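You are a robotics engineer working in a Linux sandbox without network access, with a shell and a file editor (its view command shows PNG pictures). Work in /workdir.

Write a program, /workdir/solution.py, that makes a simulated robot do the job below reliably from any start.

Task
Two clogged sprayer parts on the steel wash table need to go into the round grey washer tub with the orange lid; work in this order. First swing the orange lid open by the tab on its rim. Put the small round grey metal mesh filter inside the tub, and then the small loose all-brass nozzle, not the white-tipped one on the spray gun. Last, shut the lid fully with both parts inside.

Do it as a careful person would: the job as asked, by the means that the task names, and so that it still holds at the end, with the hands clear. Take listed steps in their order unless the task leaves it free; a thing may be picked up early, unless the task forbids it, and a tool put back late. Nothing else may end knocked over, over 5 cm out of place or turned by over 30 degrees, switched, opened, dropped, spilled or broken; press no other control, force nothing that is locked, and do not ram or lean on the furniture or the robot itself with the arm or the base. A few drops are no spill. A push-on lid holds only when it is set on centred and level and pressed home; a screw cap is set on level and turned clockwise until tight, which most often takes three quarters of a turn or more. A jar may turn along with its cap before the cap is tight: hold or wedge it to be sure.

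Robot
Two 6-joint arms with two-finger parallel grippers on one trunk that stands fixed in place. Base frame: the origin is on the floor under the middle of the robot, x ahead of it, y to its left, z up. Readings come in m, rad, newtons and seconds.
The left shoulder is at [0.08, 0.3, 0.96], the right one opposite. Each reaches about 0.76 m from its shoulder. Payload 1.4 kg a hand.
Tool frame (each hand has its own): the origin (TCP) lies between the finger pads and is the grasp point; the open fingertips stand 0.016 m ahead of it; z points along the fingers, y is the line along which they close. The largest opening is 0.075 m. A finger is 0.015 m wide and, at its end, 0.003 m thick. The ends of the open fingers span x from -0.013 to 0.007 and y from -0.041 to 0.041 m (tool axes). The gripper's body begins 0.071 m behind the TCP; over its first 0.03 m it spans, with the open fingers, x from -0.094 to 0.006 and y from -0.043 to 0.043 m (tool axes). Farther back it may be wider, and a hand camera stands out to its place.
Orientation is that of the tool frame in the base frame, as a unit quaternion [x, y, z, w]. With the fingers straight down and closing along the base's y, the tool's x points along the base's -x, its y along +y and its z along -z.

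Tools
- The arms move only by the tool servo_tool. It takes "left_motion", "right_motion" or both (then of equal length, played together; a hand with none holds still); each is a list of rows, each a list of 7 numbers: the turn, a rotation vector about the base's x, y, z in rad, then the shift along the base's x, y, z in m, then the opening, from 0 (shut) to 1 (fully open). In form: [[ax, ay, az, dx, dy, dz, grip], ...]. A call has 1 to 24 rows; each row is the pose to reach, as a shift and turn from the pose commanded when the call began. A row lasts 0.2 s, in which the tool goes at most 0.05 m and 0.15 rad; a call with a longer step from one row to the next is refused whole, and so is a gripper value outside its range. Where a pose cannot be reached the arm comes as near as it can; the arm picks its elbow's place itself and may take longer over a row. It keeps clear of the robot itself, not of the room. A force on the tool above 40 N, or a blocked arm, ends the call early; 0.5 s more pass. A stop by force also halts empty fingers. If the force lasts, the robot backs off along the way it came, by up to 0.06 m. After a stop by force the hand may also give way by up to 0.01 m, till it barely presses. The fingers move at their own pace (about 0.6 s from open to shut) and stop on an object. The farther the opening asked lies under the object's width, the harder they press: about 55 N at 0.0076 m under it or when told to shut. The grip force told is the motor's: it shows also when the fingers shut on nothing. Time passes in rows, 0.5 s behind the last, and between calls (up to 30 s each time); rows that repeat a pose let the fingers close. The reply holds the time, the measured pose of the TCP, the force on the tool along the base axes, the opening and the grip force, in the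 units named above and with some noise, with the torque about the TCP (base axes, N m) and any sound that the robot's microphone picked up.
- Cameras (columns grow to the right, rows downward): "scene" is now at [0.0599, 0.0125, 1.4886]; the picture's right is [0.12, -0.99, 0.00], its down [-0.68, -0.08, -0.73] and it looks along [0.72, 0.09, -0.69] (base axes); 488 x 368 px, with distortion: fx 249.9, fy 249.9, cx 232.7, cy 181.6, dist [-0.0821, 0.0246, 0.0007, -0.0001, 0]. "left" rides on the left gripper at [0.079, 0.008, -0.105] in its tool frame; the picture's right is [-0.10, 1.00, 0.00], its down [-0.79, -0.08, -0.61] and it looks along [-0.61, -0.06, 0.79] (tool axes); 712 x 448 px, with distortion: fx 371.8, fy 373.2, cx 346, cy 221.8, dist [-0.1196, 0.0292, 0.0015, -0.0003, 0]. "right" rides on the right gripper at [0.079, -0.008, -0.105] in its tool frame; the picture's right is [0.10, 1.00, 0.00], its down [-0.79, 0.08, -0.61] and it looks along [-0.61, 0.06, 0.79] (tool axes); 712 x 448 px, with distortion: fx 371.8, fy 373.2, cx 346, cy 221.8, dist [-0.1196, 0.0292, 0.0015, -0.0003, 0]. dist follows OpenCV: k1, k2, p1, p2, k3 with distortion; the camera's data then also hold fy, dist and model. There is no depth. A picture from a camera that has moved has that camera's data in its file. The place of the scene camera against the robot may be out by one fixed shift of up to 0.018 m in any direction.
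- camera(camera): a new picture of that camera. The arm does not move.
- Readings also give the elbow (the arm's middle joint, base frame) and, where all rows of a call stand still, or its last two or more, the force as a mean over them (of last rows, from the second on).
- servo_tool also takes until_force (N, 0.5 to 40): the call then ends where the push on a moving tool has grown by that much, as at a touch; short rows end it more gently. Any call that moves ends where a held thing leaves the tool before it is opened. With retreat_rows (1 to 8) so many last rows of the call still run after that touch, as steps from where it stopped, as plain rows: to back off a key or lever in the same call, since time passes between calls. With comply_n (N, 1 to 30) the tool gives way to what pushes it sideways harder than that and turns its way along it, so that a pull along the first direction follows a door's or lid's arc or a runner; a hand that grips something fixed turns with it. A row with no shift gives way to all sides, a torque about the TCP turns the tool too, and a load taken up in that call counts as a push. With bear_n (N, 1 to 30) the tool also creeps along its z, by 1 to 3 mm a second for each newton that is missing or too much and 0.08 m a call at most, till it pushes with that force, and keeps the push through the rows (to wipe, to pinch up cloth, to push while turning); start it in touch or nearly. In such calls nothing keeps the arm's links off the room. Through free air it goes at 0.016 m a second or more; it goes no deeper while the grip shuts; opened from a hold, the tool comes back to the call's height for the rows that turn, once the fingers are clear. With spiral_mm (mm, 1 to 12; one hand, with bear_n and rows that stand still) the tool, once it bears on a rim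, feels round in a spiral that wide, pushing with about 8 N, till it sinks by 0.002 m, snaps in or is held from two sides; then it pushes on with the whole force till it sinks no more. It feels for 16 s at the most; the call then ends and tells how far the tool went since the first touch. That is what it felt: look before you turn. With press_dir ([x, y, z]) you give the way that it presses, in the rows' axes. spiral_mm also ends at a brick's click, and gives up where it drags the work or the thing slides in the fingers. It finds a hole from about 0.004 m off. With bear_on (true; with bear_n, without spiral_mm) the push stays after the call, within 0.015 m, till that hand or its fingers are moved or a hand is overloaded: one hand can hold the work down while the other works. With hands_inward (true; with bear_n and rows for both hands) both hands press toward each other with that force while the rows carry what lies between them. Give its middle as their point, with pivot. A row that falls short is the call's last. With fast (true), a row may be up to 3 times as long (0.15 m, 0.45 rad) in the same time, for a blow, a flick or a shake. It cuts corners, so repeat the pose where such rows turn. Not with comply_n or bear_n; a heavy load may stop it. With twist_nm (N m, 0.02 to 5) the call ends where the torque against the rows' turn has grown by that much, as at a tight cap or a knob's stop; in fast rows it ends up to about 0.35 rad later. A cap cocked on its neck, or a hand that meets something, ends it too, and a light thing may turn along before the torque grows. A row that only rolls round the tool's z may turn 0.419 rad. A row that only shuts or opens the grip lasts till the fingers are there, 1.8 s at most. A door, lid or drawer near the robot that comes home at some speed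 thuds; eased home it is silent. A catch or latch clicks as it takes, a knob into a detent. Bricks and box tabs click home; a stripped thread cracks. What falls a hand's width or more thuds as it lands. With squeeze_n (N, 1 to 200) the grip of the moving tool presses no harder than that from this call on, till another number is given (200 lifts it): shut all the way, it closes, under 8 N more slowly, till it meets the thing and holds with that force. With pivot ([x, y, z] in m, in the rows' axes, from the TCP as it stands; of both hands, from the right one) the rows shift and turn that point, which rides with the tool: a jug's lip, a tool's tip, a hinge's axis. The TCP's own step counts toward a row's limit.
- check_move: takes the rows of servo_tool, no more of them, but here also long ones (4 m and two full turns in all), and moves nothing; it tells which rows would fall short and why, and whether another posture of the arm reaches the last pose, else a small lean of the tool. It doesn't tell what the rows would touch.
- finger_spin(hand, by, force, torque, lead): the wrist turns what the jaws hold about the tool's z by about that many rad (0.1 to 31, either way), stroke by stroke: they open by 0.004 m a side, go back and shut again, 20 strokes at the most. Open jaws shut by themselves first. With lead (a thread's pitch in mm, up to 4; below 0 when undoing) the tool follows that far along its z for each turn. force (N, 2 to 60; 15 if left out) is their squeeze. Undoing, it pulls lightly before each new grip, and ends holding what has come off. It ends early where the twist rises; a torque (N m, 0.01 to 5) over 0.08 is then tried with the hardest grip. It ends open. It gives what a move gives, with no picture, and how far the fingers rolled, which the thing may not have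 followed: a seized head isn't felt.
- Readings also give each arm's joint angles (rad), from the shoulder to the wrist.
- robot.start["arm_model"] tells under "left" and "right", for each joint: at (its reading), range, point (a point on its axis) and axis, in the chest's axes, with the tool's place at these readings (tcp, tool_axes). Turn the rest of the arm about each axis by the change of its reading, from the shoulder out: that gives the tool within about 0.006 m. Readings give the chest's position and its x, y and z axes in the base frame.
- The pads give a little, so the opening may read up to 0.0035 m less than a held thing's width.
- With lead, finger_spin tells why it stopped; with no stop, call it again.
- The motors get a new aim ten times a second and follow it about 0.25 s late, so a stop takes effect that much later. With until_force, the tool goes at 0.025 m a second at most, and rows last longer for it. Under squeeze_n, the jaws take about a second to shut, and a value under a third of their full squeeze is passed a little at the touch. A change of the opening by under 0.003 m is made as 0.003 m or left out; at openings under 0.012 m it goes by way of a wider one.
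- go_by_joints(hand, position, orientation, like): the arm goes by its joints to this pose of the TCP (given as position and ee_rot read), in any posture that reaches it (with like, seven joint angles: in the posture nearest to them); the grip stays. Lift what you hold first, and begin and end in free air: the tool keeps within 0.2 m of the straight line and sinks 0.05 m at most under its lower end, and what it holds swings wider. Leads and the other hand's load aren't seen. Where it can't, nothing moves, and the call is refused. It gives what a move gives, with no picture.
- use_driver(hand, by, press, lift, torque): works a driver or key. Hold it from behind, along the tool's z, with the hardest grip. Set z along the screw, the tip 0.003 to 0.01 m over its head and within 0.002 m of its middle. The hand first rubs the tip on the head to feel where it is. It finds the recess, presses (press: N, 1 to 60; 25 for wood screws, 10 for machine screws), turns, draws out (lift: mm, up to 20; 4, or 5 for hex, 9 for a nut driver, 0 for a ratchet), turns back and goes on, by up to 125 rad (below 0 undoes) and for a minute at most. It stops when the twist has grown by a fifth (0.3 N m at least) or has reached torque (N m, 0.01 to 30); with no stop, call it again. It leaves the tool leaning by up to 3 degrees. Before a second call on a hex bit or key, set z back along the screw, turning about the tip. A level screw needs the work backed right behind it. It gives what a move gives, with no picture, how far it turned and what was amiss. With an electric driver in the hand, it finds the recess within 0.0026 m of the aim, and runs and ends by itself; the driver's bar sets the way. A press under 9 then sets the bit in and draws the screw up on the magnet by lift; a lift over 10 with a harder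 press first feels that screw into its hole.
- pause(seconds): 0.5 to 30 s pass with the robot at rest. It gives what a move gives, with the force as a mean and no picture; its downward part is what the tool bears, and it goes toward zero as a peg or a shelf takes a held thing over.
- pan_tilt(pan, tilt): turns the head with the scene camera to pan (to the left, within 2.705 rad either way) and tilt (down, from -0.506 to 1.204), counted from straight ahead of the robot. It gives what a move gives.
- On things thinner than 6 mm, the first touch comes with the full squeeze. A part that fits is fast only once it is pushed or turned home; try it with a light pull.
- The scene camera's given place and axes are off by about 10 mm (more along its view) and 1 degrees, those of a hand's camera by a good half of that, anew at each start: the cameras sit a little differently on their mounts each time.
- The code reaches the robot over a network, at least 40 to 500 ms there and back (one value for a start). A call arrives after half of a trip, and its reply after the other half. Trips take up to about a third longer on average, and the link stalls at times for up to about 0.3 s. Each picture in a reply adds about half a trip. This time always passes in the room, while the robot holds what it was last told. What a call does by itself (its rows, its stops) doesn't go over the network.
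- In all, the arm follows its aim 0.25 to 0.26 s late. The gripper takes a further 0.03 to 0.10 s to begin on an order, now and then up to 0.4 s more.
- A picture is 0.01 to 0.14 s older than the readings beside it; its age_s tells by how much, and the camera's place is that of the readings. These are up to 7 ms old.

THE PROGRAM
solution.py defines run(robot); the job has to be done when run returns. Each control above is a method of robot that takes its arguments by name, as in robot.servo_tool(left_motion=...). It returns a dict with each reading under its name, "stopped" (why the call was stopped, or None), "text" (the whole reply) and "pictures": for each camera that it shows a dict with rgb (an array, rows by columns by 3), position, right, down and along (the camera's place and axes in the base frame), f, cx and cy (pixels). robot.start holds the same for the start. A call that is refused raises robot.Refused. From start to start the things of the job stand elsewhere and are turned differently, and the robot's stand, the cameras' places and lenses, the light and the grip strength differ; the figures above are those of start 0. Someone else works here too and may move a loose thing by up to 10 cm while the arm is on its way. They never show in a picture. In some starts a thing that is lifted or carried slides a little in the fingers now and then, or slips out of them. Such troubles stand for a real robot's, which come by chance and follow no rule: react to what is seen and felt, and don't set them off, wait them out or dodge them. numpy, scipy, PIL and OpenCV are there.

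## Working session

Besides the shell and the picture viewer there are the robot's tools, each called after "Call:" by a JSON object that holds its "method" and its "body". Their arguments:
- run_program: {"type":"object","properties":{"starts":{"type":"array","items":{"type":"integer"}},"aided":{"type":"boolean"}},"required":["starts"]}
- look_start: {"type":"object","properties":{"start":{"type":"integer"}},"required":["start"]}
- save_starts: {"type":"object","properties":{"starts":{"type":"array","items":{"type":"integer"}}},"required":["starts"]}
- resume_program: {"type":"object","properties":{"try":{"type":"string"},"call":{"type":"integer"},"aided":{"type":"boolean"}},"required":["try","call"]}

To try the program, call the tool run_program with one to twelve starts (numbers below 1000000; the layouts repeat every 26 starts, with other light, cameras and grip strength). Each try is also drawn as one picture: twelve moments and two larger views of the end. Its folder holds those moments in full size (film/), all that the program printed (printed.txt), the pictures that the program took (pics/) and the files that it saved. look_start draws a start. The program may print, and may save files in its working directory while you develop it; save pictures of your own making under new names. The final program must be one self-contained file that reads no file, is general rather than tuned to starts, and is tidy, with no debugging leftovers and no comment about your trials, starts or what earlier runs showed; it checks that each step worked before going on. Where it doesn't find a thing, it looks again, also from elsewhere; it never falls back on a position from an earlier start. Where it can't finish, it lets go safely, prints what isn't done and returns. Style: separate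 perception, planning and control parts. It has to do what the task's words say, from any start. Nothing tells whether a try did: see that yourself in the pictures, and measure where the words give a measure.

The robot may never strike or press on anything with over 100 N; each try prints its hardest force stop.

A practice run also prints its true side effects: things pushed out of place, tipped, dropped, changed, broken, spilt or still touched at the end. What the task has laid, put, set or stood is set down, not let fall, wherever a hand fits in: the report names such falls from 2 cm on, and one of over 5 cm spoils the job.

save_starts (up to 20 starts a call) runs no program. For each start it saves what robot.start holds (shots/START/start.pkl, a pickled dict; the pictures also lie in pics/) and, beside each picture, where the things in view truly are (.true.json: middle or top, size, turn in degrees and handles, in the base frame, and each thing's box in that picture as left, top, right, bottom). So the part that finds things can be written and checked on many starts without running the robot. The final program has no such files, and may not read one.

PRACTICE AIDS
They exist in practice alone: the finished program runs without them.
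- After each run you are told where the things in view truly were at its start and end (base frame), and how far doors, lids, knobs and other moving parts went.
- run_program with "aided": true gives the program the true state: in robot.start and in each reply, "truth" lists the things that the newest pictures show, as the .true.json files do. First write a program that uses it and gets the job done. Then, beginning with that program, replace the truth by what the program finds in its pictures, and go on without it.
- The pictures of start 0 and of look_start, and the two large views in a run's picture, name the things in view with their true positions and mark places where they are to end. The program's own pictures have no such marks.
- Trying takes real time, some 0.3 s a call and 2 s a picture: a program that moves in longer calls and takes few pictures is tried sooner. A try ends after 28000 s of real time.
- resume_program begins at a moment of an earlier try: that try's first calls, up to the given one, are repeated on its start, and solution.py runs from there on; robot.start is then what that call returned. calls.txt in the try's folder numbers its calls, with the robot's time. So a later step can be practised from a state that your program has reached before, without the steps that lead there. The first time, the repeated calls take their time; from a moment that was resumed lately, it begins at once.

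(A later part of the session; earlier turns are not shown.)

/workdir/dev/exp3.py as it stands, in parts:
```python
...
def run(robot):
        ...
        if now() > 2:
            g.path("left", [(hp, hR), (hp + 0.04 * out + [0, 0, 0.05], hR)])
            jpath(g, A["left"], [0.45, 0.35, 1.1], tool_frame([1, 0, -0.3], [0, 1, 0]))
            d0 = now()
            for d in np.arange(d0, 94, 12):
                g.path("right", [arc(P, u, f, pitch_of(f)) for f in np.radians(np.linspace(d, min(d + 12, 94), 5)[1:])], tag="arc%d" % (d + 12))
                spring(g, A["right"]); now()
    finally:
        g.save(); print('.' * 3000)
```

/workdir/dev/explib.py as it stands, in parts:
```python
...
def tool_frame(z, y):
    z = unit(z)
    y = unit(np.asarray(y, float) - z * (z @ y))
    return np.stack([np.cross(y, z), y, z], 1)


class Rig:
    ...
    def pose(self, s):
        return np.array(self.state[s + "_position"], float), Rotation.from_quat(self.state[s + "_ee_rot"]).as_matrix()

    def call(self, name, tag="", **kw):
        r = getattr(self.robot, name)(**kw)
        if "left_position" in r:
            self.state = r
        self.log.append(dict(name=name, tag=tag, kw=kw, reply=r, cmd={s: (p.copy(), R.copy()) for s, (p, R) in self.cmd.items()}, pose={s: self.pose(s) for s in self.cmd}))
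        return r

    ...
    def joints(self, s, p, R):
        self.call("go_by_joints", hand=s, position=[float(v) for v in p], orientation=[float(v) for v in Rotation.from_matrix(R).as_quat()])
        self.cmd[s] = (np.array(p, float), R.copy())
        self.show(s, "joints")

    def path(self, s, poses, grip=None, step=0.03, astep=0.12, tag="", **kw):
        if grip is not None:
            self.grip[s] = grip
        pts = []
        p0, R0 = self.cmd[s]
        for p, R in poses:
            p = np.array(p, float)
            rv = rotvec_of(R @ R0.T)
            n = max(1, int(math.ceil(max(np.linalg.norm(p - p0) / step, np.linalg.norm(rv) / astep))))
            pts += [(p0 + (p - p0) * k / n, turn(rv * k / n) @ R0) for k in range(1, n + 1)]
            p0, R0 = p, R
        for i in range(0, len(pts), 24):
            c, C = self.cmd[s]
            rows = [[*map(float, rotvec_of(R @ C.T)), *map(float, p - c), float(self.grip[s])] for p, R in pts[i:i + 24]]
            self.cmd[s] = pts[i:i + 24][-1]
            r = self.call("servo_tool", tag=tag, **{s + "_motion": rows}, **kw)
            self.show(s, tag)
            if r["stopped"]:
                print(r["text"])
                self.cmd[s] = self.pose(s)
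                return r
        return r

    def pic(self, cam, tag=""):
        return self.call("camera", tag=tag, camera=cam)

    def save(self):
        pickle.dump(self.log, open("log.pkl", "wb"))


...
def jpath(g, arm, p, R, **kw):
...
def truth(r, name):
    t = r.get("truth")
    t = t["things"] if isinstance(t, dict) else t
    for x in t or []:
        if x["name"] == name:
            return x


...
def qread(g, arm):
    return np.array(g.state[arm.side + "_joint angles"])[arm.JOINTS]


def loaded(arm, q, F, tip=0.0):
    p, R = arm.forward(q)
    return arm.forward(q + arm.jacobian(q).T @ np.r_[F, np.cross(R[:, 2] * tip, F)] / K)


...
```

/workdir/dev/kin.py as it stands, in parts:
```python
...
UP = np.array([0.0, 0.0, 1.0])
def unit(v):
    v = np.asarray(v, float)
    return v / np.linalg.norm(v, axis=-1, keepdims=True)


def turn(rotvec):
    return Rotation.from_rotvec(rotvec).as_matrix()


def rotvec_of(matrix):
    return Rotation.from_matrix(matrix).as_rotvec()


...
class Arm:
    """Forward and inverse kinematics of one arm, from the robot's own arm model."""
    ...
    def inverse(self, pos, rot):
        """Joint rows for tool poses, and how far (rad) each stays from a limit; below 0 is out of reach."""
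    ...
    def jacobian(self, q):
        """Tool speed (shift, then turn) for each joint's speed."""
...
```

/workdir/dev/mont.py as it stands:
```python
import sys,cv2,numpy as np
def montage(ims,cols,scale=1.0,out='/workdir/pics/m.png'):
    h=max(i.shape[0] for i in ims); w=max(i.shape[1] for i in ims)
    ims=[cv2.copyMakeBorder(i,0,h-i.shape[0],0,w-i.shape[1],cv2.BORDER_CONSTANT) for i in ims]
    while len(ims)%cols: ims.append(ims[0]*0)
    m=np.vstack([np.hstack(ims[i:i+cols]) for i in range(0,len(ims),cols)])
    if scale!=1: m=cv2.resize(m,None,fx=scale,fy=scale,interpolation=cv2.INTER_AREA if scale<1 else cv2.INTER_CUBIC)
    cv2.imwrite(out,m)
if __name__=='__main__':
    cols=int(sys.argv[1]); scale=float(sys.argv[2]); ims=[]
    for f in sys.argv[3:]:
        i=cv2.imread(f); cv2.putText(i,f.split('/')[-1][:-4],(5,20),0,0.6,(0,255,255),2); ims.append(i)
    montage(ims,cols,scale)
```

```bash
cd /workdir/dev; sed -i "s/; print('.' \* 3000)//" exp3.py; cat > rep3.py <<'E'
exec(open('kin.py').read()+open('explib.py').read())
import sys
d=pickle.load(open('../shots/0/start.pkl','rb'))
A=Arm(d,'right')
np.set_printoptions(linewidth=200,suppress=True)
for run in sys.argv[1:]:
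  log=pickle.load(open(f'../runs/{run}/log.pkl','rb')); print(run); on=False
  for i,e in enumerate(log):
    r=e['reply']
    if e['tag'].startswith('lift'): on=True
    if not on: continue
    if e['name']=='camera':
        t=truth(r,'pad washer lid'); b=truth(r,'pad washer'); print('      lid',t and t['now'],b and (b['centre'],b['tilt'],b['yaw'])); continue
    if 'right_motion' not in e['kw']: continue
    q=np.array(r['right_joint angles'])[A.JOINTS]; qc,_=A.inverse(*e['cmd']['right'])
    w=np.linalg.solve(A.jacobian(q).T,K*(qc-q))
    extra=[l for l in r["text"].split("\n") if not l.startswith(("left", "right", "chest", "head", "clock", "stops"))]
    if e['tag'] in('lift4','lift7','lift13','lift19'): continue
    print(i+1,e['tag'].ljust(6),np.round(r['right_position'],3),w.round(1)[:5],r['right_width'],'L',r['left_position'][2],r['left_wrist_force'][2],[x[:50] for x in extra])
E
python3 rep3.py 007_start0 007_start26 007_start52
```

```text
007_start0
21 lift10 [ 0.449 -0.028  0.92 ] [-1.8 -1.5  8.4  0.3 -0.3] 0.0449 L 0.8152 23.5 []
23 lift16 [ 0.45  -0.028  0.922] [-2.7 -1.8 13.7  0.4 -0.4] 0.0449 L 0.8152 24.5 []
25 lift22 [ 0.45  -0.028  0.923] [-3.6 -2.  19.3  0.5 -0.5] 0.0449 L 0.8152 25.7 []
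26 lift25 [ 0.45  -0.028  0.924] [-4.2 -2.4 21.7  0.5 -0.6] 0.0449 L 0.8152 25.1 []
27 lift28 [ 0.45  -0.027  0.925] [-4.5 -2.4 24.7  0.5 -0.6] 0.0449 L 0.8152 24.9 []
28 lift31 [ 0.47  -0.025  1.015] [-2.2 -0.1  1.9  0.5 -1.4] 0.0442 L 0.8151 24.1 []
      lid 24.0 ([0.578, -0.028, 0.855], 0, -88.0)
      lid 24.1 ([0.578, -0.028, 0.855], 0, -88.0)
33 arc36  [ 0.48  -0.031  1.027] [-1.7 -1.5 -2.  -0.4 -2.7] 0.0439 L 1.0995 2.6 []
      lid 28.0 ([0.58, -0.029, 0.855], 0, -87.0)
35 arc48  [ 0.505 -0.024  1.035] [ 4.   1.1  3.3 -1.1 -1.6] 0.0439 L 1.0994 2.4 []
      lid 29.6 ([0.601, -0.018, 0.858], 1, -83.0)
37 arc60  [ 0.553 -0.017  1.061] [ 8.3  5.7  6.1 -1.9 -0.4] 0.0439 L 1.0993 2.4 []
      lid 39.4 ([0.628, -0.005, 0.855], 0, -82.0)
39 arc72  [ 0.598 -0.006  1.059] [ 9.   4.   5.3 -1.7 -1.2] 0.0445 L 1.0992 1.4 []
      lid 38.3 ([0.674, 0.012, 0.856], 0, -78.0)
41 arc84  [0.65  0.002 1.048] [12.3  5.3  5.1 -1.6 -1.5] 0.0456 L 1.0991 2.5 []
      lid 35.2 ([0.732, 0.027, 0.855], 0, -76.0)
43 arc96  [0.699 0.012 1.054] [14.3  5.   3.3 -1.2 -2. ] 0.0459 L 1.099 1.8 []
      lid 38.2 ([0.772, 0.04, 0.855], 0, -74.0)
007_start26
21 lift10 [ 0.45  -0.027  0.923] [-1.4 -1.4  8.5  0.3 -0.2] 0.0448 L 0.8183 23.7 []
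23 lift16 [ 0.451 -0.028  0.925] [-2.  -1.2 14.1  0.2 -0.3] 0.0445 L 0.8183 23.0 []
25 lift22 [ 0.451 -0.027  0.926] [-4.3 -2.8 18.9  0.6 -0.8] 0.0445 L 0.8183 24.1 []
26 lift25 [ 0.451 -0.027  0.927] [-4.1 -2.4 21.9  0.4 -0.6] 0.0445 L 0.8184 24.2 []
27 lift28 [ 0.452 -0.029  0.953] [-5.7 -3.4 14.8  0.9 -1.7] 0.0442 L 0.8283 1.4 ['stopped in row 2 (right hand): the arm was blocked']
      lid 7.6 ([0.578, -0.028, 0.855], 0, -88.0)
      lid 6.4 ([0.591, -0.044, 0.855], 0, -90.0)
32 arc18  [ 0.464 -0.038  0.956] [-1.8  6.4 12.6 -2.3  0.7] 0.0438 L 1.1921 -2.7 []
      lid 7.9 ([0.591, -0.044, 0.855], 0, -90.0)
34 arc30  [ 0.472 -0.039  0.993] [ 3.7  6.5 11.9 -2.   1.3] 0.0442 L 1.1923 -2.4 []
      lid 16.9 ([0.591, -0.044, 0.855], 0, -90.0)
36 arc42  [ 0.498 -0.038  1.028] [ 7.6  7.4 10.4 -1.6  1.7] 0.0448 L 1.1928 -2.8 []
      lid 26.2 ([0.602, -0.039, 0.855], 0, -88.0)
38 arc54  [ 0.53  -0.034  1.059] [15.8 10.7 10.  -1.6  2.5] 0.0448 L 1.193 -1.5 []
      lid 35.4 ([0.614, -0.032, 0.855], 0, -89.0)
40 arc66  [ 0.577 -0.025  1.097] [25.7 15.5 12.1 -1.4  4.2] 0.0451 L 1.1933 -1.6 []
      lid 48.1 ([0.629, -0.023, 0.855], 0, -91.0)
42 arc78  [ 0.636 -0.015  1.133] [21.  12.1  8.3 -0.7  2.4] 0.0448 L 1.1934 -2.7 []
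      lid 63.6 ([0.635, -0.01, 0.855], 0, -99.0)
44 arc90  [ 0.69  -0.02   1.152] [37.  21.8 13.3 -0.7  2.9] 0.0442 L 1.1936 -2.3 []
      lid 77.5 ([0.637, 0.001, 0.855], 0, -106.0)
46 arc102 [ 0.707 -0.022  1.154] [39.6 22.7 13.1 -0.5  2.2] 0.0442 L 1.1938 -1.7 []
      lid 82.2 ([0.636, 0.005, 0.855], 0, -108.0)
007_start52
21 lift10 [ 0.45  -0.027  0.922] [-1.5 -1.4  8.6  0.3 -0.2] 0.045 L 0.8161 24.5 []
23 lift16 [ 0.451 -0.028  0.924] [-3.1 -2.  13.5  0.4 -0.6] 0.045 L 0.8161 24.7 []
25 lift22 [ 0.451 -0.027  0.926] [-4.9 -3.1 18.2  0.7 -1. ] 0.0446 L 0.8161 24.1 []
26 lift25 [ 0.458 -0.027  0.983] [-2.2 -0.6  4.   0.4 -1.4] 0.044 L 0.8161 23.9 []
      lid 14.8 ([0.578, -0.028, 0.855], 0, -88.0)
      lid 15.0 ([0.578, -0.028, 0.855], 0, -88.0)
31 arc27  [ 0.46  -0.03   0.989] [-5.2 -4.1  1.8 -0.  -2.6] 0.0437 L 1.1003 1.4 []
      lid 16.4 ([0.579, -0.029, 0.855], 0, -87.0)
33 arc39  [ 0.482 -0.032  1.024] [ 1.2  0.6  1.5 -0.5 -1.6] 0.0443 L 1.1002 1.2 []
      lid 26.1 ([0.587, -0.027, 0.855], 0, -85.0)
35 arc51  [ 0.51  -0.03   1.053] [11.   5.1  2.8 -0.7 -0.1] 0.0443 L 1.1001 1.4 []
      lid 34.7 ([0.596, -0.023, 0.855], 0, -86.0)
37 arc63  [ 0.555 -0.024  1.056] [17.3  9.1  8.8 -1.2  1.6] 0.0446 L 1.1001 1.0 []
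      lid 35.3 ([0.64, -0.016, 0.855], 0, -86.0)
39 arc75  [ 0.602 -0.017  1.073] [18.1  5.8  2.7 -0.4 -0.6] 0.0453 L 1.1 1.1 []
      lid 41.1 ([0.676, -0.008, 0.855], 0, -87.0)
41 arc87  [ 0.679 -0.023  1.124] [10.7  5.9  3.6 -0.1  0.2] 0.0 L 1.0999 0.0 ['stopped in row 4 (right hand): the held thing left']
      lid 56.7 ([0.727, 0.005, 0.855], 0, -89.0)
43 arc99  [ 0.68  -0.023  1.125] [171.3  97.3  56.2  -3.8  16.4] 0.0 L 1.0999 0.9 ['stopped in row 1 (right hand): the held thing left']
      lid 56.8 ([0.727, 0.005, 0.855], 0, -89.0)
```

View /workdir/runs/007_start26/film.png

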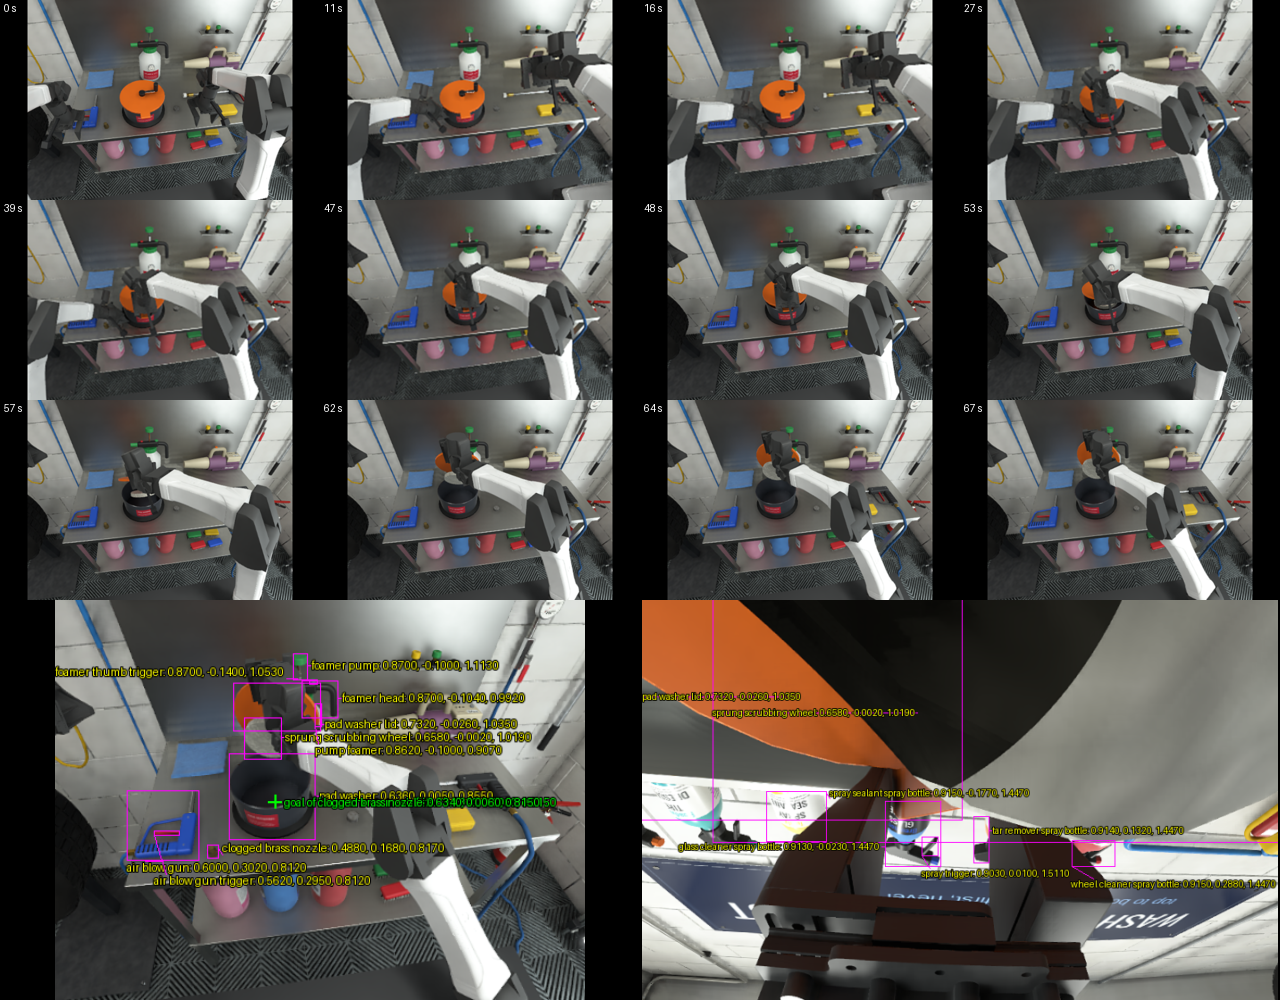

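```bash
cd /workdir/dev; cat > exp4.py <<'E'

def run(robot):
    g = Rig(robot)
    g.show = lambda *a: None
    A = {s: Arm(robot.start, s) for s in ("left", "right")}
    try:
        s = "right"
        p, R = g.cmd[s]
        g.path(s, [(p + [0, 0, 0.05], R), (p + [0.05, 0, 0.15], turn([0, -0.5, 0]) @ R)], grip=0.0)
        for k, (xy, tilt, step, kw) in enumerate((((0.46, -0.31), 10, 0.01, {}), ((0.50, -0.33), 45, 0.01, {}), ((0.72, -0.19), 50, 0.01, {}), ((0.50, -0.33), 45, 0.003, {}), ((0.50, -0.33), 45, 0.01, dict(comply_n=30)), ((0.50, -0.33), 45, 0.05, dict(fast=True)))):
            t = math.radians(tilt)
            z = np.array([math.sin(t), 0, -math.cos(t)])
            R = tool_frame(z, [0, 1, 0]) @ turn([0, 0, 1.2 if tilt > 30 else 0])
            p = np.array([*xy, 0.8]) - 0.016 * z
            g.joints(s, p + [0, 0, 0.12], R)
            g.path(s, [(p - [0, 0, 0.012], R)], step=0.02)
            q = qread(g, A[s])
            for f in np.arange(4, 52, 2.0):
                r = g.path(s, [loaded(A[s], q, -f * UP, 0.016)], step=step, tag="t%d_%d" % (k, f), **kw)
                if r["stopped"]:
                    break
            g.path(s, [(g.pose(s)[0] + [0, 0, 0.14], R)])
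    finally:
        g.save()
E
sed -i 's/^                print(r\["text"\])/                pass/' explib.py
cat kin.py explib.py exp4.py > ../solution.py
cat > chk.py <<'E'
exec(open('kin.py').read()+open('explib.py').read())
d=pickle.load(open('../shots/0/start.pkl','rb'))
A=Arm(d,'right')
for xy,tilt in (((0.46, -0.31), 10), ((0.50, -0.33), 45), ((0.72, -0.19), 50)):
    t = math.radians(tilt)
    z = np.array([math.sin(t), 0, -math.cos(t)])
    R = tool_frame(z, [0, 1, 0]) @ turn([0, 0, 1.2 if tilt > 30 else 0])
    p = np.array([*xy, 0.8]) - 0.016 * z
    print(A.inverse(p,R),A.inverse(p+[0,0,0.12],R)[1],p+R@[0.079,0,-0.105])
np.set_printoptions(linewidth=200,suppress=True)
for run in ('007_start26','007_start0','006_start0'):
  log=pickle.load(open(f'../runs/{run}/log.pkl','rb'))
  for e in log:
    if e['tag'] in('lift25','lift28','lift30'):
        r=e['reply']; q=np.array(r['right_joint angles'])[A.JOINTS]; qc,_=A.inverse(*e['cmd']['right'])
        print(run,e['tag'],(qc-q).round(3),np.linalg.norm(e['cmd']['right'][0]-r['right_position']).round(3),len(e['kw']['right_motion']),np.round(e['kw']['right_motion'][-1],3),r['clock'],r['right_wrist_force'])
E
python3 chk.py
```

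```text
(array([-0.02399123,  0.62327548,  1.65845269,  0.68533663,  1.56667122,
       -0.02370234]), np.float64(0.8505533656192839)) 0.42547464774228994 [ 0.36118876 -0.31        0.90544353]
(array([-0.21640838,  0.44042234,  2.32507889, -0.39754811,  1.4183994 ,
        1.04570859]), np.float64(0.7292511095367926)) 0.9132596203091654 [ 0.39419826 -0.25636891  0.8653181 ]
(array([0.12958591, 1.06929596, 1.19208569, 0.01164915, 1.66997253,
       1.28350515]), np.float64(0.7759848510739005)) 0.7759848510739005 [ 0.60890802 -0.11636891  0.85584831]
007_start26 lift25 [ 0.006 -0.132 -0.08  -0.097  0.013 -0.019] 0.106 2 [ 0.023 -0.032 -0.     0.002  0.002  0.014  0.   ] 38.7 [11.1, 7.4, -19.5]
007_start26 lift28 [ 0.011 -0.108 -0.065 -0.143  0.011 -0.039] 0.097 2 [ 0.023 -0.032 -0.     0.002  0.002  0.014  0.   ] 40.5 [-0.1, 1.7, 1.8]
007_start0 lift25 [ 0.005 -0.132 -0.079 -0.096  0.014 -0.003] 0.106 2 [ 0.022 -0.031 -0.     0.002  0.002  0.014  0.   ] 32.7 [-1.5, -2.5, -22.9]
007_start0 lift28 [ 0.006 -0.149 -0.09  -0.107  0.016 -0.003] 0.119 2 [ 0.022 -0.031 -0.     0.002  0.002  0.014  0.   ] 33.8 [2.6, 0.0, -23.9]
006_start0 lift28 [ 0.008 -0.146 -0.09  -0.104  0.016 -0.001] 0.118 1 [ 0.015 -0.021 -0.     0.001  0.001  0.009  0.   ] 33.3 [7.3, 5.0, -21.5]
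006_start0 lift30 [ 0.01  -0.148 -0.095 -0.102  0.014 -0.001] 0.122 1 [ 0.015 -0.021 -0.     0.001  0.001  0.009  0.   ] 34.2 [4.5, 1.3, -25.4]
```

Call:
{"method": "run_program", "body": {"starts": [0], "aided": true}}

```text
start 0: the program ran to its end; ended at 98 s after 73 calls; force stops 1, the hardest at 40 N; side effects: none; picture: runs/008_start0/film.png
truly, at the start (base frame, m): pad washer lid middle [0.57, -0.028, 0.917], turned to -0.0 degrees (shut 0.0, open 95.0); foam cannon mesh filter middle [0.555, -0.209, 0.808], turned 47.0 degrees; pad washer middle [0.577, -0.028, 0.855], turned -88.0 degrees; air blow gun middle [0.6, 0.302, 0.812], turned 61.0 degrees; air blow gun trigger middle [0.562, 0.295, 0.812], turned to -0.0 degrees (shut 0.0, open 18.0); wash sponge middle [0.5, -0.48, 0.817]; forty degree nozzle middle [0.64, -0.285, 0.816], turned 90.0 degrees; pad washer crank middle [0.576, -0.065, 0.945], turned to -0.0 degrees (shut 0.0, open 360.0); spray gun trigger middle [0.584, -0.618, 0.816], turned to -0.0 degrees (shut 0.0, open 18.0); spray gun middle [0.577, -0.495, 0.816], turned 86.0 degrees
truly, at the end (base frame, m): pad washer lid middle [0.57, -0.028, 0.917], turned to -0.0 degrees (shut 0.0, open 95.0); pad washer middle [0.578, -0.028, 0.855], turned -88.0 degrees; air blow gun middle [0.6, 0.302, 0.812], turned 61.0 degrees; air blow gun trigger middle [0.562, 0.295, 0.812], turned to -0.0 degrees (shut 0.0, open 18.0); wash sponge middle [0.5, -0.48, 0.817]; forty degree nozzle middle [0.64, -0.285, 0.816], turned 90.0 degrees; pad washer crank middle [0.577, -0.064, 0.945], turned to 1.6 degrees (shut 0.0, open 360.0); spray gun trigger middle [0.584, -0.618, 0.816], turned to -0.0 degrees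 (shut 0.0, open 18.0); spray gun middle [0.577, -0.495, 0.816], turned 86.0 degrees; pump foamer middle [0.862, -0.1, 0.907], turned -90.0 degrees
truly, parts that move: pad washer lid turns from 0 (shut) to 95 (open) degrees: -0 at the start, -0 to -0 on the way, -0 at the end; air blow gun trigger turns from 0 (shut) to 18 (open) degrees: -0 at the start, -0 to -0 on the way, -0 at the end; pad washer crank turns from 0 (shut) to 360 (open) degrees: -0 at the start, -0 to 1.7 on the way, 1.6 at the end; spray gun trigger turns from 0 (shut) to 18 (open) degrees: -0 at the start, -0 to -0 on the way, -0 at the end; foamer pump slides from 0 (shut) to 55 (open) mm: -0 at the start, -0 to -0 on the way, -0 at the end
```

```bash
cd /workdir/dev; cat > rep4.py <<'E'
exec(open('kin.py').read()+open('explib.py').read())
import sys
d=pickle.load(open('../shots/0/start.pkl','rb'))
A=Arm(d,'right')
np.set_printoptions(linewidth=200,suppress=True)
log=pickle.load(open(f'../runs/{sys.argv[1]}/log.pkl','rb'))
L=[e for e in log if e['tag'].startswith('t')]
for i,e in enumerate(L):
    r=e['reply']
    if r['stopped'] or i+1==len(L) or L[i+1]['reply']['stopped'] or e['tag'].endswith(('_10','_20')):
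        q=np.array(r['right_joint angles'])[A.JOINTS]; qc,_=A.inverse(*e['cmd']['right'])
        print(e['tag'],(qc-q).round(3),np.linalg.norm(e['cmd']['right'][0]-r['right_position']).round(3),np.degrees(np.linalg.norm(rotvec_of(e['cmd']['right'][1]@e['pose']['right'][1].T))).round(1),len(e['kw']['right_motion']),r['right_position'],r['right_wrist_force'],(r['stopped'] or '')[:70])
E
python3 rep4.py 008_start0
```

```text
t0_10 [-0.004  0.046  0.027  0.005 -0.003 -0.002] 0.029 4.5 1 [0.4589, -0.3087, 0.8161] [-1.8, -1.0, 8.2] 
t0_20 [-0.002  0.094  0.049  0.018 -0.001  0.   ] 0.058 9.2 1 [0.4581, -0.3091, 0.8143] [0.5, 0.5, 19.6] 
t0_40 [ 0.     0.172  0.099  0.031 -0.002  0.   ] 0.107 17.3 1 [0.4531, -0.3098, 0.8063] [-0.2, -0.3, 35.2] 
t0_42 [-0.002  0.204  0.116  0.03  -0.     0.   ] 0.125 20.1 1 [0.4597, -0.309, 0.8167] [-0.3, 0.6, 4.5] stopped in row 1 (right hand): the arm was blocked (hand on something 
t1_10 [ 0.002  0.051  0.034  0.163  0.043 -0.03 ] 0.075 14.3 2 [0.4907, -0.3319, 0.817] [-0.7, -1.1, 10.3] 
t1_14 [ 0.004  0.072  0.054  0.213  0.061 -0.04 ] 0.104 19.5 2 [0.4894, -0.3327, 0.8155] [0.7, -0.9, 12.7] 
t1_16 [ 0.002  0.087  0.061  0.282  0.085 -0.059] 0.13 24.9 2 [0.4963, -0.331, 0.8237] [0.0, 0.7, 0.1] stopped in row 2 (right hand): the arm was blocked (hand on something 
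t2_8 [ 0.005  0.069  0.046  0.114  0.016 -0.098] 0.095 14.2 3 [0.7257, -0.1771, 0.8948] [7.3, 1.2, 9.3] 
t2_10 [ 0.008  0.084  0.067  0.158  0.032 -0.15 ] 0.127 19.5 3 [0.729, -0.1772, 0.9009] [1.3, -1.6, -0.1] stopped in row 3 (right hand): the arm was blocked (hand on something 
t3_10 [ 0.003  0.052  0.037  0.158  0.045 -0.03 ] 0.076 14.2 6 [0.4919, -0.333, 0.817] [0.7, -0.9, 9.1] 
t3_14 [ 0.003  0.071  0.049  0.225  0.062 -0.041] 0.105 19.9 6 [0.4907, -0.3338, 0.8155] [0.8, -0.4, 13.0] 
t3_16 [ 0.003  0.086  0.057  0.293  0.085 -0.06 ] 0.13 25.2 6 [0.4975, -0.3326, 0.8239] [0.7, -0.3, 1.0] stopped in row 6 (right hand): the arm was blocked (hand on something 
t4_10 [ 0.     0.047  0.041  0.135  0.027 -0.026] 0.07 12.8 2 [0.4902, -0.3326, 0.8173] [-0.3, -0.7, 9.7] 
t4_16 [ 0.     0.075  0.066  0.223  0.051 -0.043] 0.113 21.0 2 [0.4884, -0.333, 0.8154] [-0.1, -1.3, 16.2] 
t4_18 [ 0.002  0.091  0.076  0.285  0.079 -0.061] 0.138 26.1 2 [0.4949, -0.3318, 0.8232] [0.4, 0.2, 2.0] stopped in row 2 (right hand): the arm was blocked (hand on something 
t5_10 [ 0.002  0.051  0.037  0.156  0.043 -0.028] 0.074 14.1 1 [0.4905, -0.3343, 0.8175] [1.0, 0.0, 10.2] 
t5_16 [ 0.004  0.08   0.057  0.243  0.069 -0.046] 0.116 22.1 1 [0.4873, -0.3351, 0.8141] [2.8, -0.6, 14.6] 
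t5_18 [ 0.005  0.096  0.07   0.306  0.094 -0.064] 0.142 27.3 1 [0.4948, -0.3342, 0.823] [0.2, 0.3, 1.3] stopped in row 1 (right hand): the arm was blocked (hand on something 
```

```bash
cd /workdir/dev; cat > exp4.py <<'E'

def run(robot):
    g = Rig(robot)
    g.show = lambda *a: None
    A = {s: Arm(robot.start, s) for s in ("left", "right")}
    try:
        s = "right"
        p, R = g.cmd[s]
        g.path(s, [(p + [0, 0, 0.05], R), (p + [0.05, 0, 0.15], turn([0, -0.5, 0]) @ R)], grip=0.0)
        t = math.radians(45)
        z = np.array([math.sin(t), 0, -math.cos(t)])
        R = tool_frame(z, [0, 1, 0]) @ turn([0, 0, 1.2])
        p = np.array([0.50, -0.33, 0.8]) - 0.016 * z
        still = [[0, 0, 0, 0, 0, 0, 0.0]]
        for k in range(4):
            g.joints(s, p + [0, 0, 0.12], R)
            g.path(s, [(p - [0, 0, 0.012], R)], step=0.02)
            q = qread(g, A[s])
            if k != 1:
                g.path(s, [loaded(A[s], q, -13 * UP, 0.016)], step=0.02, tag="t%d_pre" % k)
            d = unit(loaded(A[s], q, -20 * UP, 0.016)[0] - loaded(A[s], q, -10 * UP, 0.016)[0])
            if k < 3:
                for n in range(3):
                    r = g.call("servo_tool", tag="t%d_bear%d" % (k, n), right_motion=still * 20, bear_n=25, press_dir=[float(v) for v in d], **(dict(bear_on=True) if k else {}))
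                    g.call("pause", tag="t%d_pause" % k, seconds=0.5)
                    if r["stopped"]:
                        break
            else:
                try:
                    P, Q = loaded(A[s], q, -25 * UP, 0.016)
                    g.call("go_by_joints", tag="t3_joints", hand=s, position=[float(v) for v in P], orientation=[float(v) for v in Rotation.from_matrix(Q).as_quat()])
                    g.call("pause", tag="t%d_pause" % k, seconds=0.5)
                except robot.Refused as e:
                    print(e)
            g.call("servo_tool", right_motion=[[0, 0, 0, 0, 0, 0.03 * i, 0.0] for i in range(1, 8)])
            g.cmd[s] = g.pose(s)
    finally:
        g.save()
E
cat kin.py explib.py exp4.py > ../solution.py
cat > rep4.py <<'E'
import pickle,sys
log=pickle.load(open(f'../runs/{sys.argv[1]}/log.pkl','rb'))
for e in log:
    r=e['reply']
    if e['tag'].startswith('t'): print(e['tag'],r['clock'],r['right_position'],r['right_wrist_force'],[l[:150] for l in r["text"].split("\n") if not l.startswith(("left", "right", "chest", "head", "clock", "stops"))])
E
```

```text
(no output)
```

Call:
{"method": "run_program", "body": {"starts": [0]}}

```text
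start 0: the program ran to its end; ended at 58 s after 28 calls; force stops 1, the hardest at 40 N; side effects: none; picture: runs/009_start0/film.png
truly, at the start (base frame, m): pad washer lid middle [0.57, -0.028, 0.917], turned to -0.0 degrees (shut 0.0, open 95.0); foam cannon mesh filter middle [0.555, -0.209, 0.808], turned 47.0 degrees; pad washer middle [0.577, -0.028, 0.855], turned -88.0 degrees; air blow gun middle [0.6, 0.302, 0.812], turned 61.0 degrees; air blow gun trigger middle [0.562, 0.295, 0.812], turned to -0.0 degrees (shut 0.0, open 18.0); wash sponge middle [0.5, -0.48, 0.817]; forty degree nozzle middle [0.64, -0.285, 0.816], turned 90.0 degrees; pad washer crank middle [0.576, -0.065, 0.945], turned to -0.0 degrees (shut 0.0, open 360.0); spray gun trigger middle [0.584, -0.618, 0.816], turned to -0.0 degrees (shut 0.0, open 18.0); spray gun middle [0.577, -0.495, 0.816], turned 86.0 degrees
truly, at the end (base frame, m): pad washer lid middle [0.57, -0.028, 0.917], turned to -0.0 degrees (shut 0.0, open 95.0); foam cannon mesh filter middle [0.555, -0.209, 0.808], turned 47.0 degrees; pad washer middle [0.577, -0.028, 0.855], turned -88.0 degrees; air blow gun middle [0.6, 0.302, 0.812], turned 61.0 degrees; air blow gun trigger middle [0.562, 0.295, 0.812], turned to -0.0 degrees (shut 0.0, open 18.0); wash sponge middle [0.5, -0.48, 0.817]; forty degree nozzle middle [0.64, -0.285, 0.816], turned 90.0 degrees; pad washer crank middle [0.576, -0.065, 0.945], turned to -0.0 degrees (shut 0.0, open 360.0); spray gun middle [0.577, -0.495, 0.816], turned 86.0 degrees
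truly, parts that move: pad washer lid turns from 0 (shut) to 95 (open) degrees: -0 at the start, -0 to -0 on the way, -0 at the end; air blow gun trigger turns from 0 (shut) to 18 (open) degrees: -0 at the start, -0 to -0 on the way, -0 at the end; pad washer crank turns from 0 (shut) to 360 (open) degrees: -0 at the start, -0 to -0 on the way, -0 at the end; spray gun trigger turns from 0 (shut) to 18 (open) degrees: -0 at the start, -0 to -0 on the way, -0 at the end
```

```bash
cd /workdir/dev; python3 rep4.py 009_start0
```

```text
t0_pre 7.5 [0.4878, -0.3306, 0.8162] [-3.0, -0.3, 16.6] []
t0_bear0 12.7 [0.4815, -0.3303, 0.8203] [-3.7, 2.0, 5.1] ['stopped in row 20 (right hand): the arm was blocked (hand on something outside); the commanded pose is now the measured one']
t0_pause 13.9 [0.4819, -0.3307, 0.8206] [-3.4, 1.2, 0.2] []
t1_bear0 23.9 [0.4758, -0.3353, 0.8158] [5.1, 0.0, 6.9] []
t1_pause 25.1 [0.4686, -0.3352, 0.8142] [6.2, 1.0, 8.3] []
t1_bear1 28.4 [0.4401, -0.3391, 0.8061] [20.1, -2.0, 27.6] []
t1_pause 29.6 [0.4401, -0.3392, 0.8061] [20.0, -1.3, 26.7] []
t1_bear2 31.7 [0.4401, -0.3393, 0.8061] [20.2, -1.6, 25.8] []
t1_pause 32.9 [0.4401, -0.3393, 0.8061] [19.6, -2.0, 25.4] []
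t2_pre 40.0 [0.491, -0.3335, 0.8164] [2.1, -1.0, 12.5] []
t2_bear0 45.3 [0.4791, -0.3343, 0.8202] [-4.2, 0.8, 3.8] ['stopped in row 20 (right hand): the arm was blocked (hand on something outside); the commanded pose is now the measured one']
t2_pause 46.5 [0.4793, -0.3346, 0.8205] [-3.4, 1.5, -0.2] []
t3_pre 53.4 [0.4915, -0.3364, 0.8162] [1.6, -0.1, 11.8] []
t3_joints 54.4 [0.4859, -0.3366, 0.8072] [4.9, -2.2, 21.4] []
t3_pause 55.5 [0.4857, -0.3363, 0.807] [3.7, -0.8, 19.7] []
```

```bash
cd /workdir/dev; cat > exp5.py <<'E'

def run(robot):
    g = Rig(robot)
    g.show = lambda *a: None
    A = {s: Arm(robot.start, s) for s in ("left", "right")}
    def now(tag="", r=None):
        extra = [l[:90] for l in g.state["text"].split("\n") if not l.startswith(("left", "right", "chest", "head", "clock", "stops"))]
        r = r or g.pic("scene"); t = truth(r, "pad washer lid"); b = truth(r, "pad washer")
        print(tag, "lid", t and t["now"], t and t["pivot"], b and (b["tilt"], b["yaw"]), g.state["right_position"], g.state["right_wrist_force"][2], extra)
        P = np.array(t["pivot"]); a = np.array(t["axis"]); u = unit(np.cross(a, UP) * -1)
        return t["now"], P, u
    ang, P, u = now("start", robot.start)
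    s = "right"
    try:
        p, R = g.cmd[s]
        g.path(s, [(p + [0, 0, 0.05], R), (p + [0.05, 0, 0.15], turn([0, -0.9, 0]) @ R)])
        for k, over in enumerate((0.02, 0.04, 0.06, 0.08, 0.10)):
            z = -u * math.cos(0.2) - UP * math.sin(0.2)
            R = tool_frame(z, UP)
            if A[s].inverse(P + 0.25 * u, R)[1] < A[s].inverse(P + 0.25 * u, tool_frame(z, -UP))[1]:
                R = tool_frame(z, -UP)
            touch = P + 0.254 * u + UP * 0.036
            low = touch - UP * 0.04
            if k == 0:
                g.joints(s, low + 0.07 * u + UP * 0.02, R)
            g.path(s, [(low, R)], step=0.02, grip=1.0)
            g.pic(s)
            g.path(s, [(touch + UP * over - u * over * 0.15, R)], step=0.15, fast=True, tag="flick")
            ang, P, u = now("flick %.2f" % over)
            g.pic(s)
            if ang > 2:
                break
            g.path(s, [(low, R)], step=0.01)
            ang, P, u = now("back")
        if ang > 2:
            g.path(s, [(g.cmd[s][0] - UP * 0.02, R), (g.cmd[s][0] + 0.06 * u - UP * 0.02, R)], step=0.02)
            ang, P, u = now("free")
            g.call("pause", seconds=3); ang, P, u = now("free")
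            t = math.radians(20)
            z = -u * math.sin(t) - UP * math.cos(t)
            R = tool_frame(z, [0, 1, 0])
            f = math.radians(ang)
            tip = P + 0.241 * (u * math.cos(f) + UP * math.sin(f)) + UP * 0.03
            jpath(g, A[s], tip - 0.016 * z + 0.05 * u + UP * 0.02, turn([0, -0.4, 0]) @ R, grip=0.0)
            g.path(s, [(tip - 0.016 * z, turn([0, -0.3, 0]) @ R)])
            g.path(s, [(P + 0.241 * u + UP * 0.008 - 0.016 * z, R)], step=0.01)
            now("down"); g.pic(s)
            q = qread(g, A[s])
            for f in range(2, 30, 3):
                g.path(s, [loaded(A[s], q, -f * UP, 0.016)], step=0.02)
                now("press %d" % f)
            g.path(s, [(P + 0.241 * u + UP * 0.04 - 0.016 * z, R)], step=0.03)
            now("end")
    finally:
        g.save()
E
cat kin.py explib.py exp5.py > ../solution.py
```

```text
(no output)
```

Call:
{"method": "run_program", "body": {"starts": [0], "aided": true}}

```text
start 0: the program ran to its end; ended at 42 s after 45 calls; force stops 1, the hardest at 40 N; side effects: none; picture: runs/010_start0/film.png
truly, at the start (base frame, m): pad washer lid middle [0.57, -0.028, 0.917], turned to -0.0 degrees (shut 0.0, open 95.0); foam cannon mesh filter middle [0.555, -0.209, 0.808], turned 47.0 degrees; pad washer middle [0.577, -0.028, 0.855], turned -88.0 degrees; air blow gun middle [0.6, 0.302, 0.812], turned 61.0 degrees; air blow gun trigger middle [0.562, 0.295, 0.812], turned to -0.0 degrees (shut 0.0, open 18.0); wash sponge middle [0.5, -0.48, 0.817]; forty degree nozzle middle [0.64, -0.285, 0.816], turned 90.0 degrees; pad washer crank middle [0.576, -0.065, 0.945], turned to -0.0 degrees (shut 0.0, open 360.0); spray gun trigger middle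 [0.584, -0.618, 0.816], turned to -0.0 degrees (shut 0.0, open 18.0); spray gun middle [0.577, -0.495, 0.816], turned 86.0 degrees
truly, at the end (base frame, m): pad washer lid middle [0.569, -0.028, 0.917], turned to -0.0 degrees (shut 0.0, open 95.0); foam cannon mesh filter middle [0.555, -0.209, 0.808], turned 47.0 degrees; pad washer middle [0.577, -0.028, 0.855], turned -88.0 degrees; clogged brass nozzle middle [0.488, 0.168, 0.817], turned -63.0 degrees; pad washer crank middle [0.574, -0.064, 0.945], turned to -2.5 degrees (shut 0.0, open 360.0); air blow gun middle [0.6, 0.302, 0.812], turned 61.0 degrees; air blow gun trigger middle [0.562, 0.295, 0.812], turned to -0.0 degrees (shut 0.0, open 18.0); forty degree nozzle middle [0.64, -0.285, 0.816], turned 90.0 degrees; pump foamer middle [0.862, -0.1, 0.907], turned -90.0 degrees; foamer head middle [0.87, -0.104, 0.992], turned -90.0 degrees
truly, parts that move: pad washer lid turns from 0 (shut) to 95 (open) degrees: -0 at the start, -0 to 4.9 on the way, -0 at the end; air blow gun trigger turns from 0 (shut) to 18 (open) degrees: -0 at the start, -0 to -0 on the way, -0 at the end; pad washer crank turns from 0 (shut) to 360 (open) degrees: -0 at the start, -2.5 to -0 on the way, -2.5 at the end; spray gun trigger turns from 0 (shut) to 18 (open) degrees: -0 at the start, -0 to -0 on the way, -0 at the end; sprung scrubbing wheel slides from 0 (shut) to 24 (open) mm: -0 at the start, -0 to -0 on the way, -0 at the end
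start lid -0.0 [0.691, -0.024, 0.914] (0, -88.0) [0.3983, -0.3014, 0.8846] 0.0 []
flick 0.02 lid 0.0 [0.69, -0.024, 0.914] (0, -88.0) [0.4361, -0.0343, 0.9514] -3.8 []
back lid -0.0 [0.69, -0.024, 0.914] (0, -88.0) [0.4368, -0.0309, 0.9144] 2.4 []
flick 0.04 lid 4.9 [0.69, -0.024, 0.914] (0, -88.0) [0.4395, -0.0348, 0.9733] -6.4 []
free lid 4.9 [0.69, -0.024, 0.914] (0, -88.0) [0.3832, -0.0359, 0.9693] -2.8 []
free lid 4.9 [0.69, -0.024, 0.914] (0, -88.0) [0.3832, -0.0367, 0.9689] -1.5 []
down lid 2.4 [0.69, -0.024, 0.914] (0, -88.0) [0.4447, -0.0303, 0.9521] 3.0 []
press 2 lid 2.3 [0.69, -0.024, 0.914] (0, -88.0) [0.4449, -0.0304, 0.9528] 4.8 []
press 5 lid 2.2 [0.69, -0.024, 0.914] (0, -88.0) [0.4438, -0.0298, 0.9513] 2.2 []
press 8 lid 2.2 [0.69, -0.024, 0.914] (0, -88.0) [0.4439, -0.0302, 0.9504] 6.7 []
press 11 lid 2.0 [0.69, -0.024, 0.914] (0, -88.0) [0.4432, -0.0301, 0.9492] 6.8 []
press 14 lid 1.8 [0.69, -0.024, 0.914] (0, -88.0) [0.443, -0.0301, 0.9482] 12.7 []
press 17 lid 1.7 [0.69, -0.024, 0.914] (0, -88.0) [0.4421, -0.0309, 0.9467] 13.0 []
press 20 lid -0.0 [0.69, -0.024, 0.914] (0, -88.0) [0.4439, -0.0295, 0.9426] 2.6 ['heard: click', 'stopped in row 1 (right hand): the force on the tool passed its limit at 40 N (the reading']
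press 23 lid -0.0 [0.69, -0.024, 0.914] (0, -88.0) [0.441, -0.0317, 0.9378] 18.7 []
press 26 lid -0.0 [0.69, -0.024, 0.914] (0, -88.0) [0.4397, -0.0316, 0.9359] 23.1 []
press 29 lid -0.0 [0.69, -0.024, 0.914] (0, -88.0) [0.4395, -0.0318, 0.935] 25.4 []
end lid -0.0 [0.69, -0.024, 0.914] (0, -88.0) [0.4378, -0.0334, 0.9661] -5.2 []
```

```bash
cd /workdir/dev; cat > grid.py <<'E'
exec(open('kin.py').read())
import pickle
from mont import montage
def project(pic,pts):
    R=np.stack([pic['right'],pic['down'],pic['along']],1); p=pic['position']
    c=(pts-p)@R; x=c[:,0]/c[:,2]; y=c[:,1]/c[:,2]; k1,k2,p1,p2,k3=pic['dist']; r=x*x+y*y; f=1+k1*r+k2*r*r
    return np.stack([pic['f']*(x*f+2*p1*x*y+p2*(r+2*x*x))+pic['cx'],pic['fy']*(y*f+p1*(r+2*y*y)+2*p2*x*y)+pic['cy']],1)
def rect(run,k,axis,off):
    log=pickle.load(open(f'../runs/{run}/log.pkl','rb'))
    e=[e for e in log if e['name']=='camera' and 'left' in e['reply']['pictures']][k]; pic=e['reply']['pictures']['left']; p,R=e['pose']['right']
    a,z=np.meshgrid(np.arange(-.17,.13,.00066),np.arange(.05,-.27,-.00066))
    L=np.zeros((a.size,3)); L[:,axis]=a.ravel(); L[:,2]=z.ravel(); L[:,1-axis]=off
    uv=project(pic,L@R.T+p).astype(np.float32).reshape(*a.shape,2)
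    im=cv2.remap((255*(pic['rgb'][:,:,::-1]/255.)**0.55).astype(np.uint8),uv[...,0],uv[...,1],cv2.INTER_CUBIC)
    for v in np.arange(-.16,.13,.02):
        for w in np.arange(.04,-.27,-.02):
            cv2.circle(im,(int((v+.17)/.00066),int((.05-w)/.00066)),3 if abs(v)+abs(w)<1e-6 else 1,(0,0,255) if min(abs(v),abs(w))<1e-6 else (0,255,0),-1)
    print(R.T@(pic['position']-p))
    return im
montage([rect('005_start0',0,0,0.03),rect('005_start0',1,1,-0.01),rect('004_start0',0,0,0.0),rect('004_start0',1,1,-0.044),rect('004_start0',2,1,-0.044)],3)
E
python3 grid.py
```

```text
[-0.01259772  0.32324034 -0.06518611]
[ 0.31886825  0.01413942 -0.07114509]
[-0.0014927   0.32195598 -0.09935617]
[ 0.31854518  0.00659702 -0.10502466]
[-0.32119294  0.00539185 -0.10261502]
```

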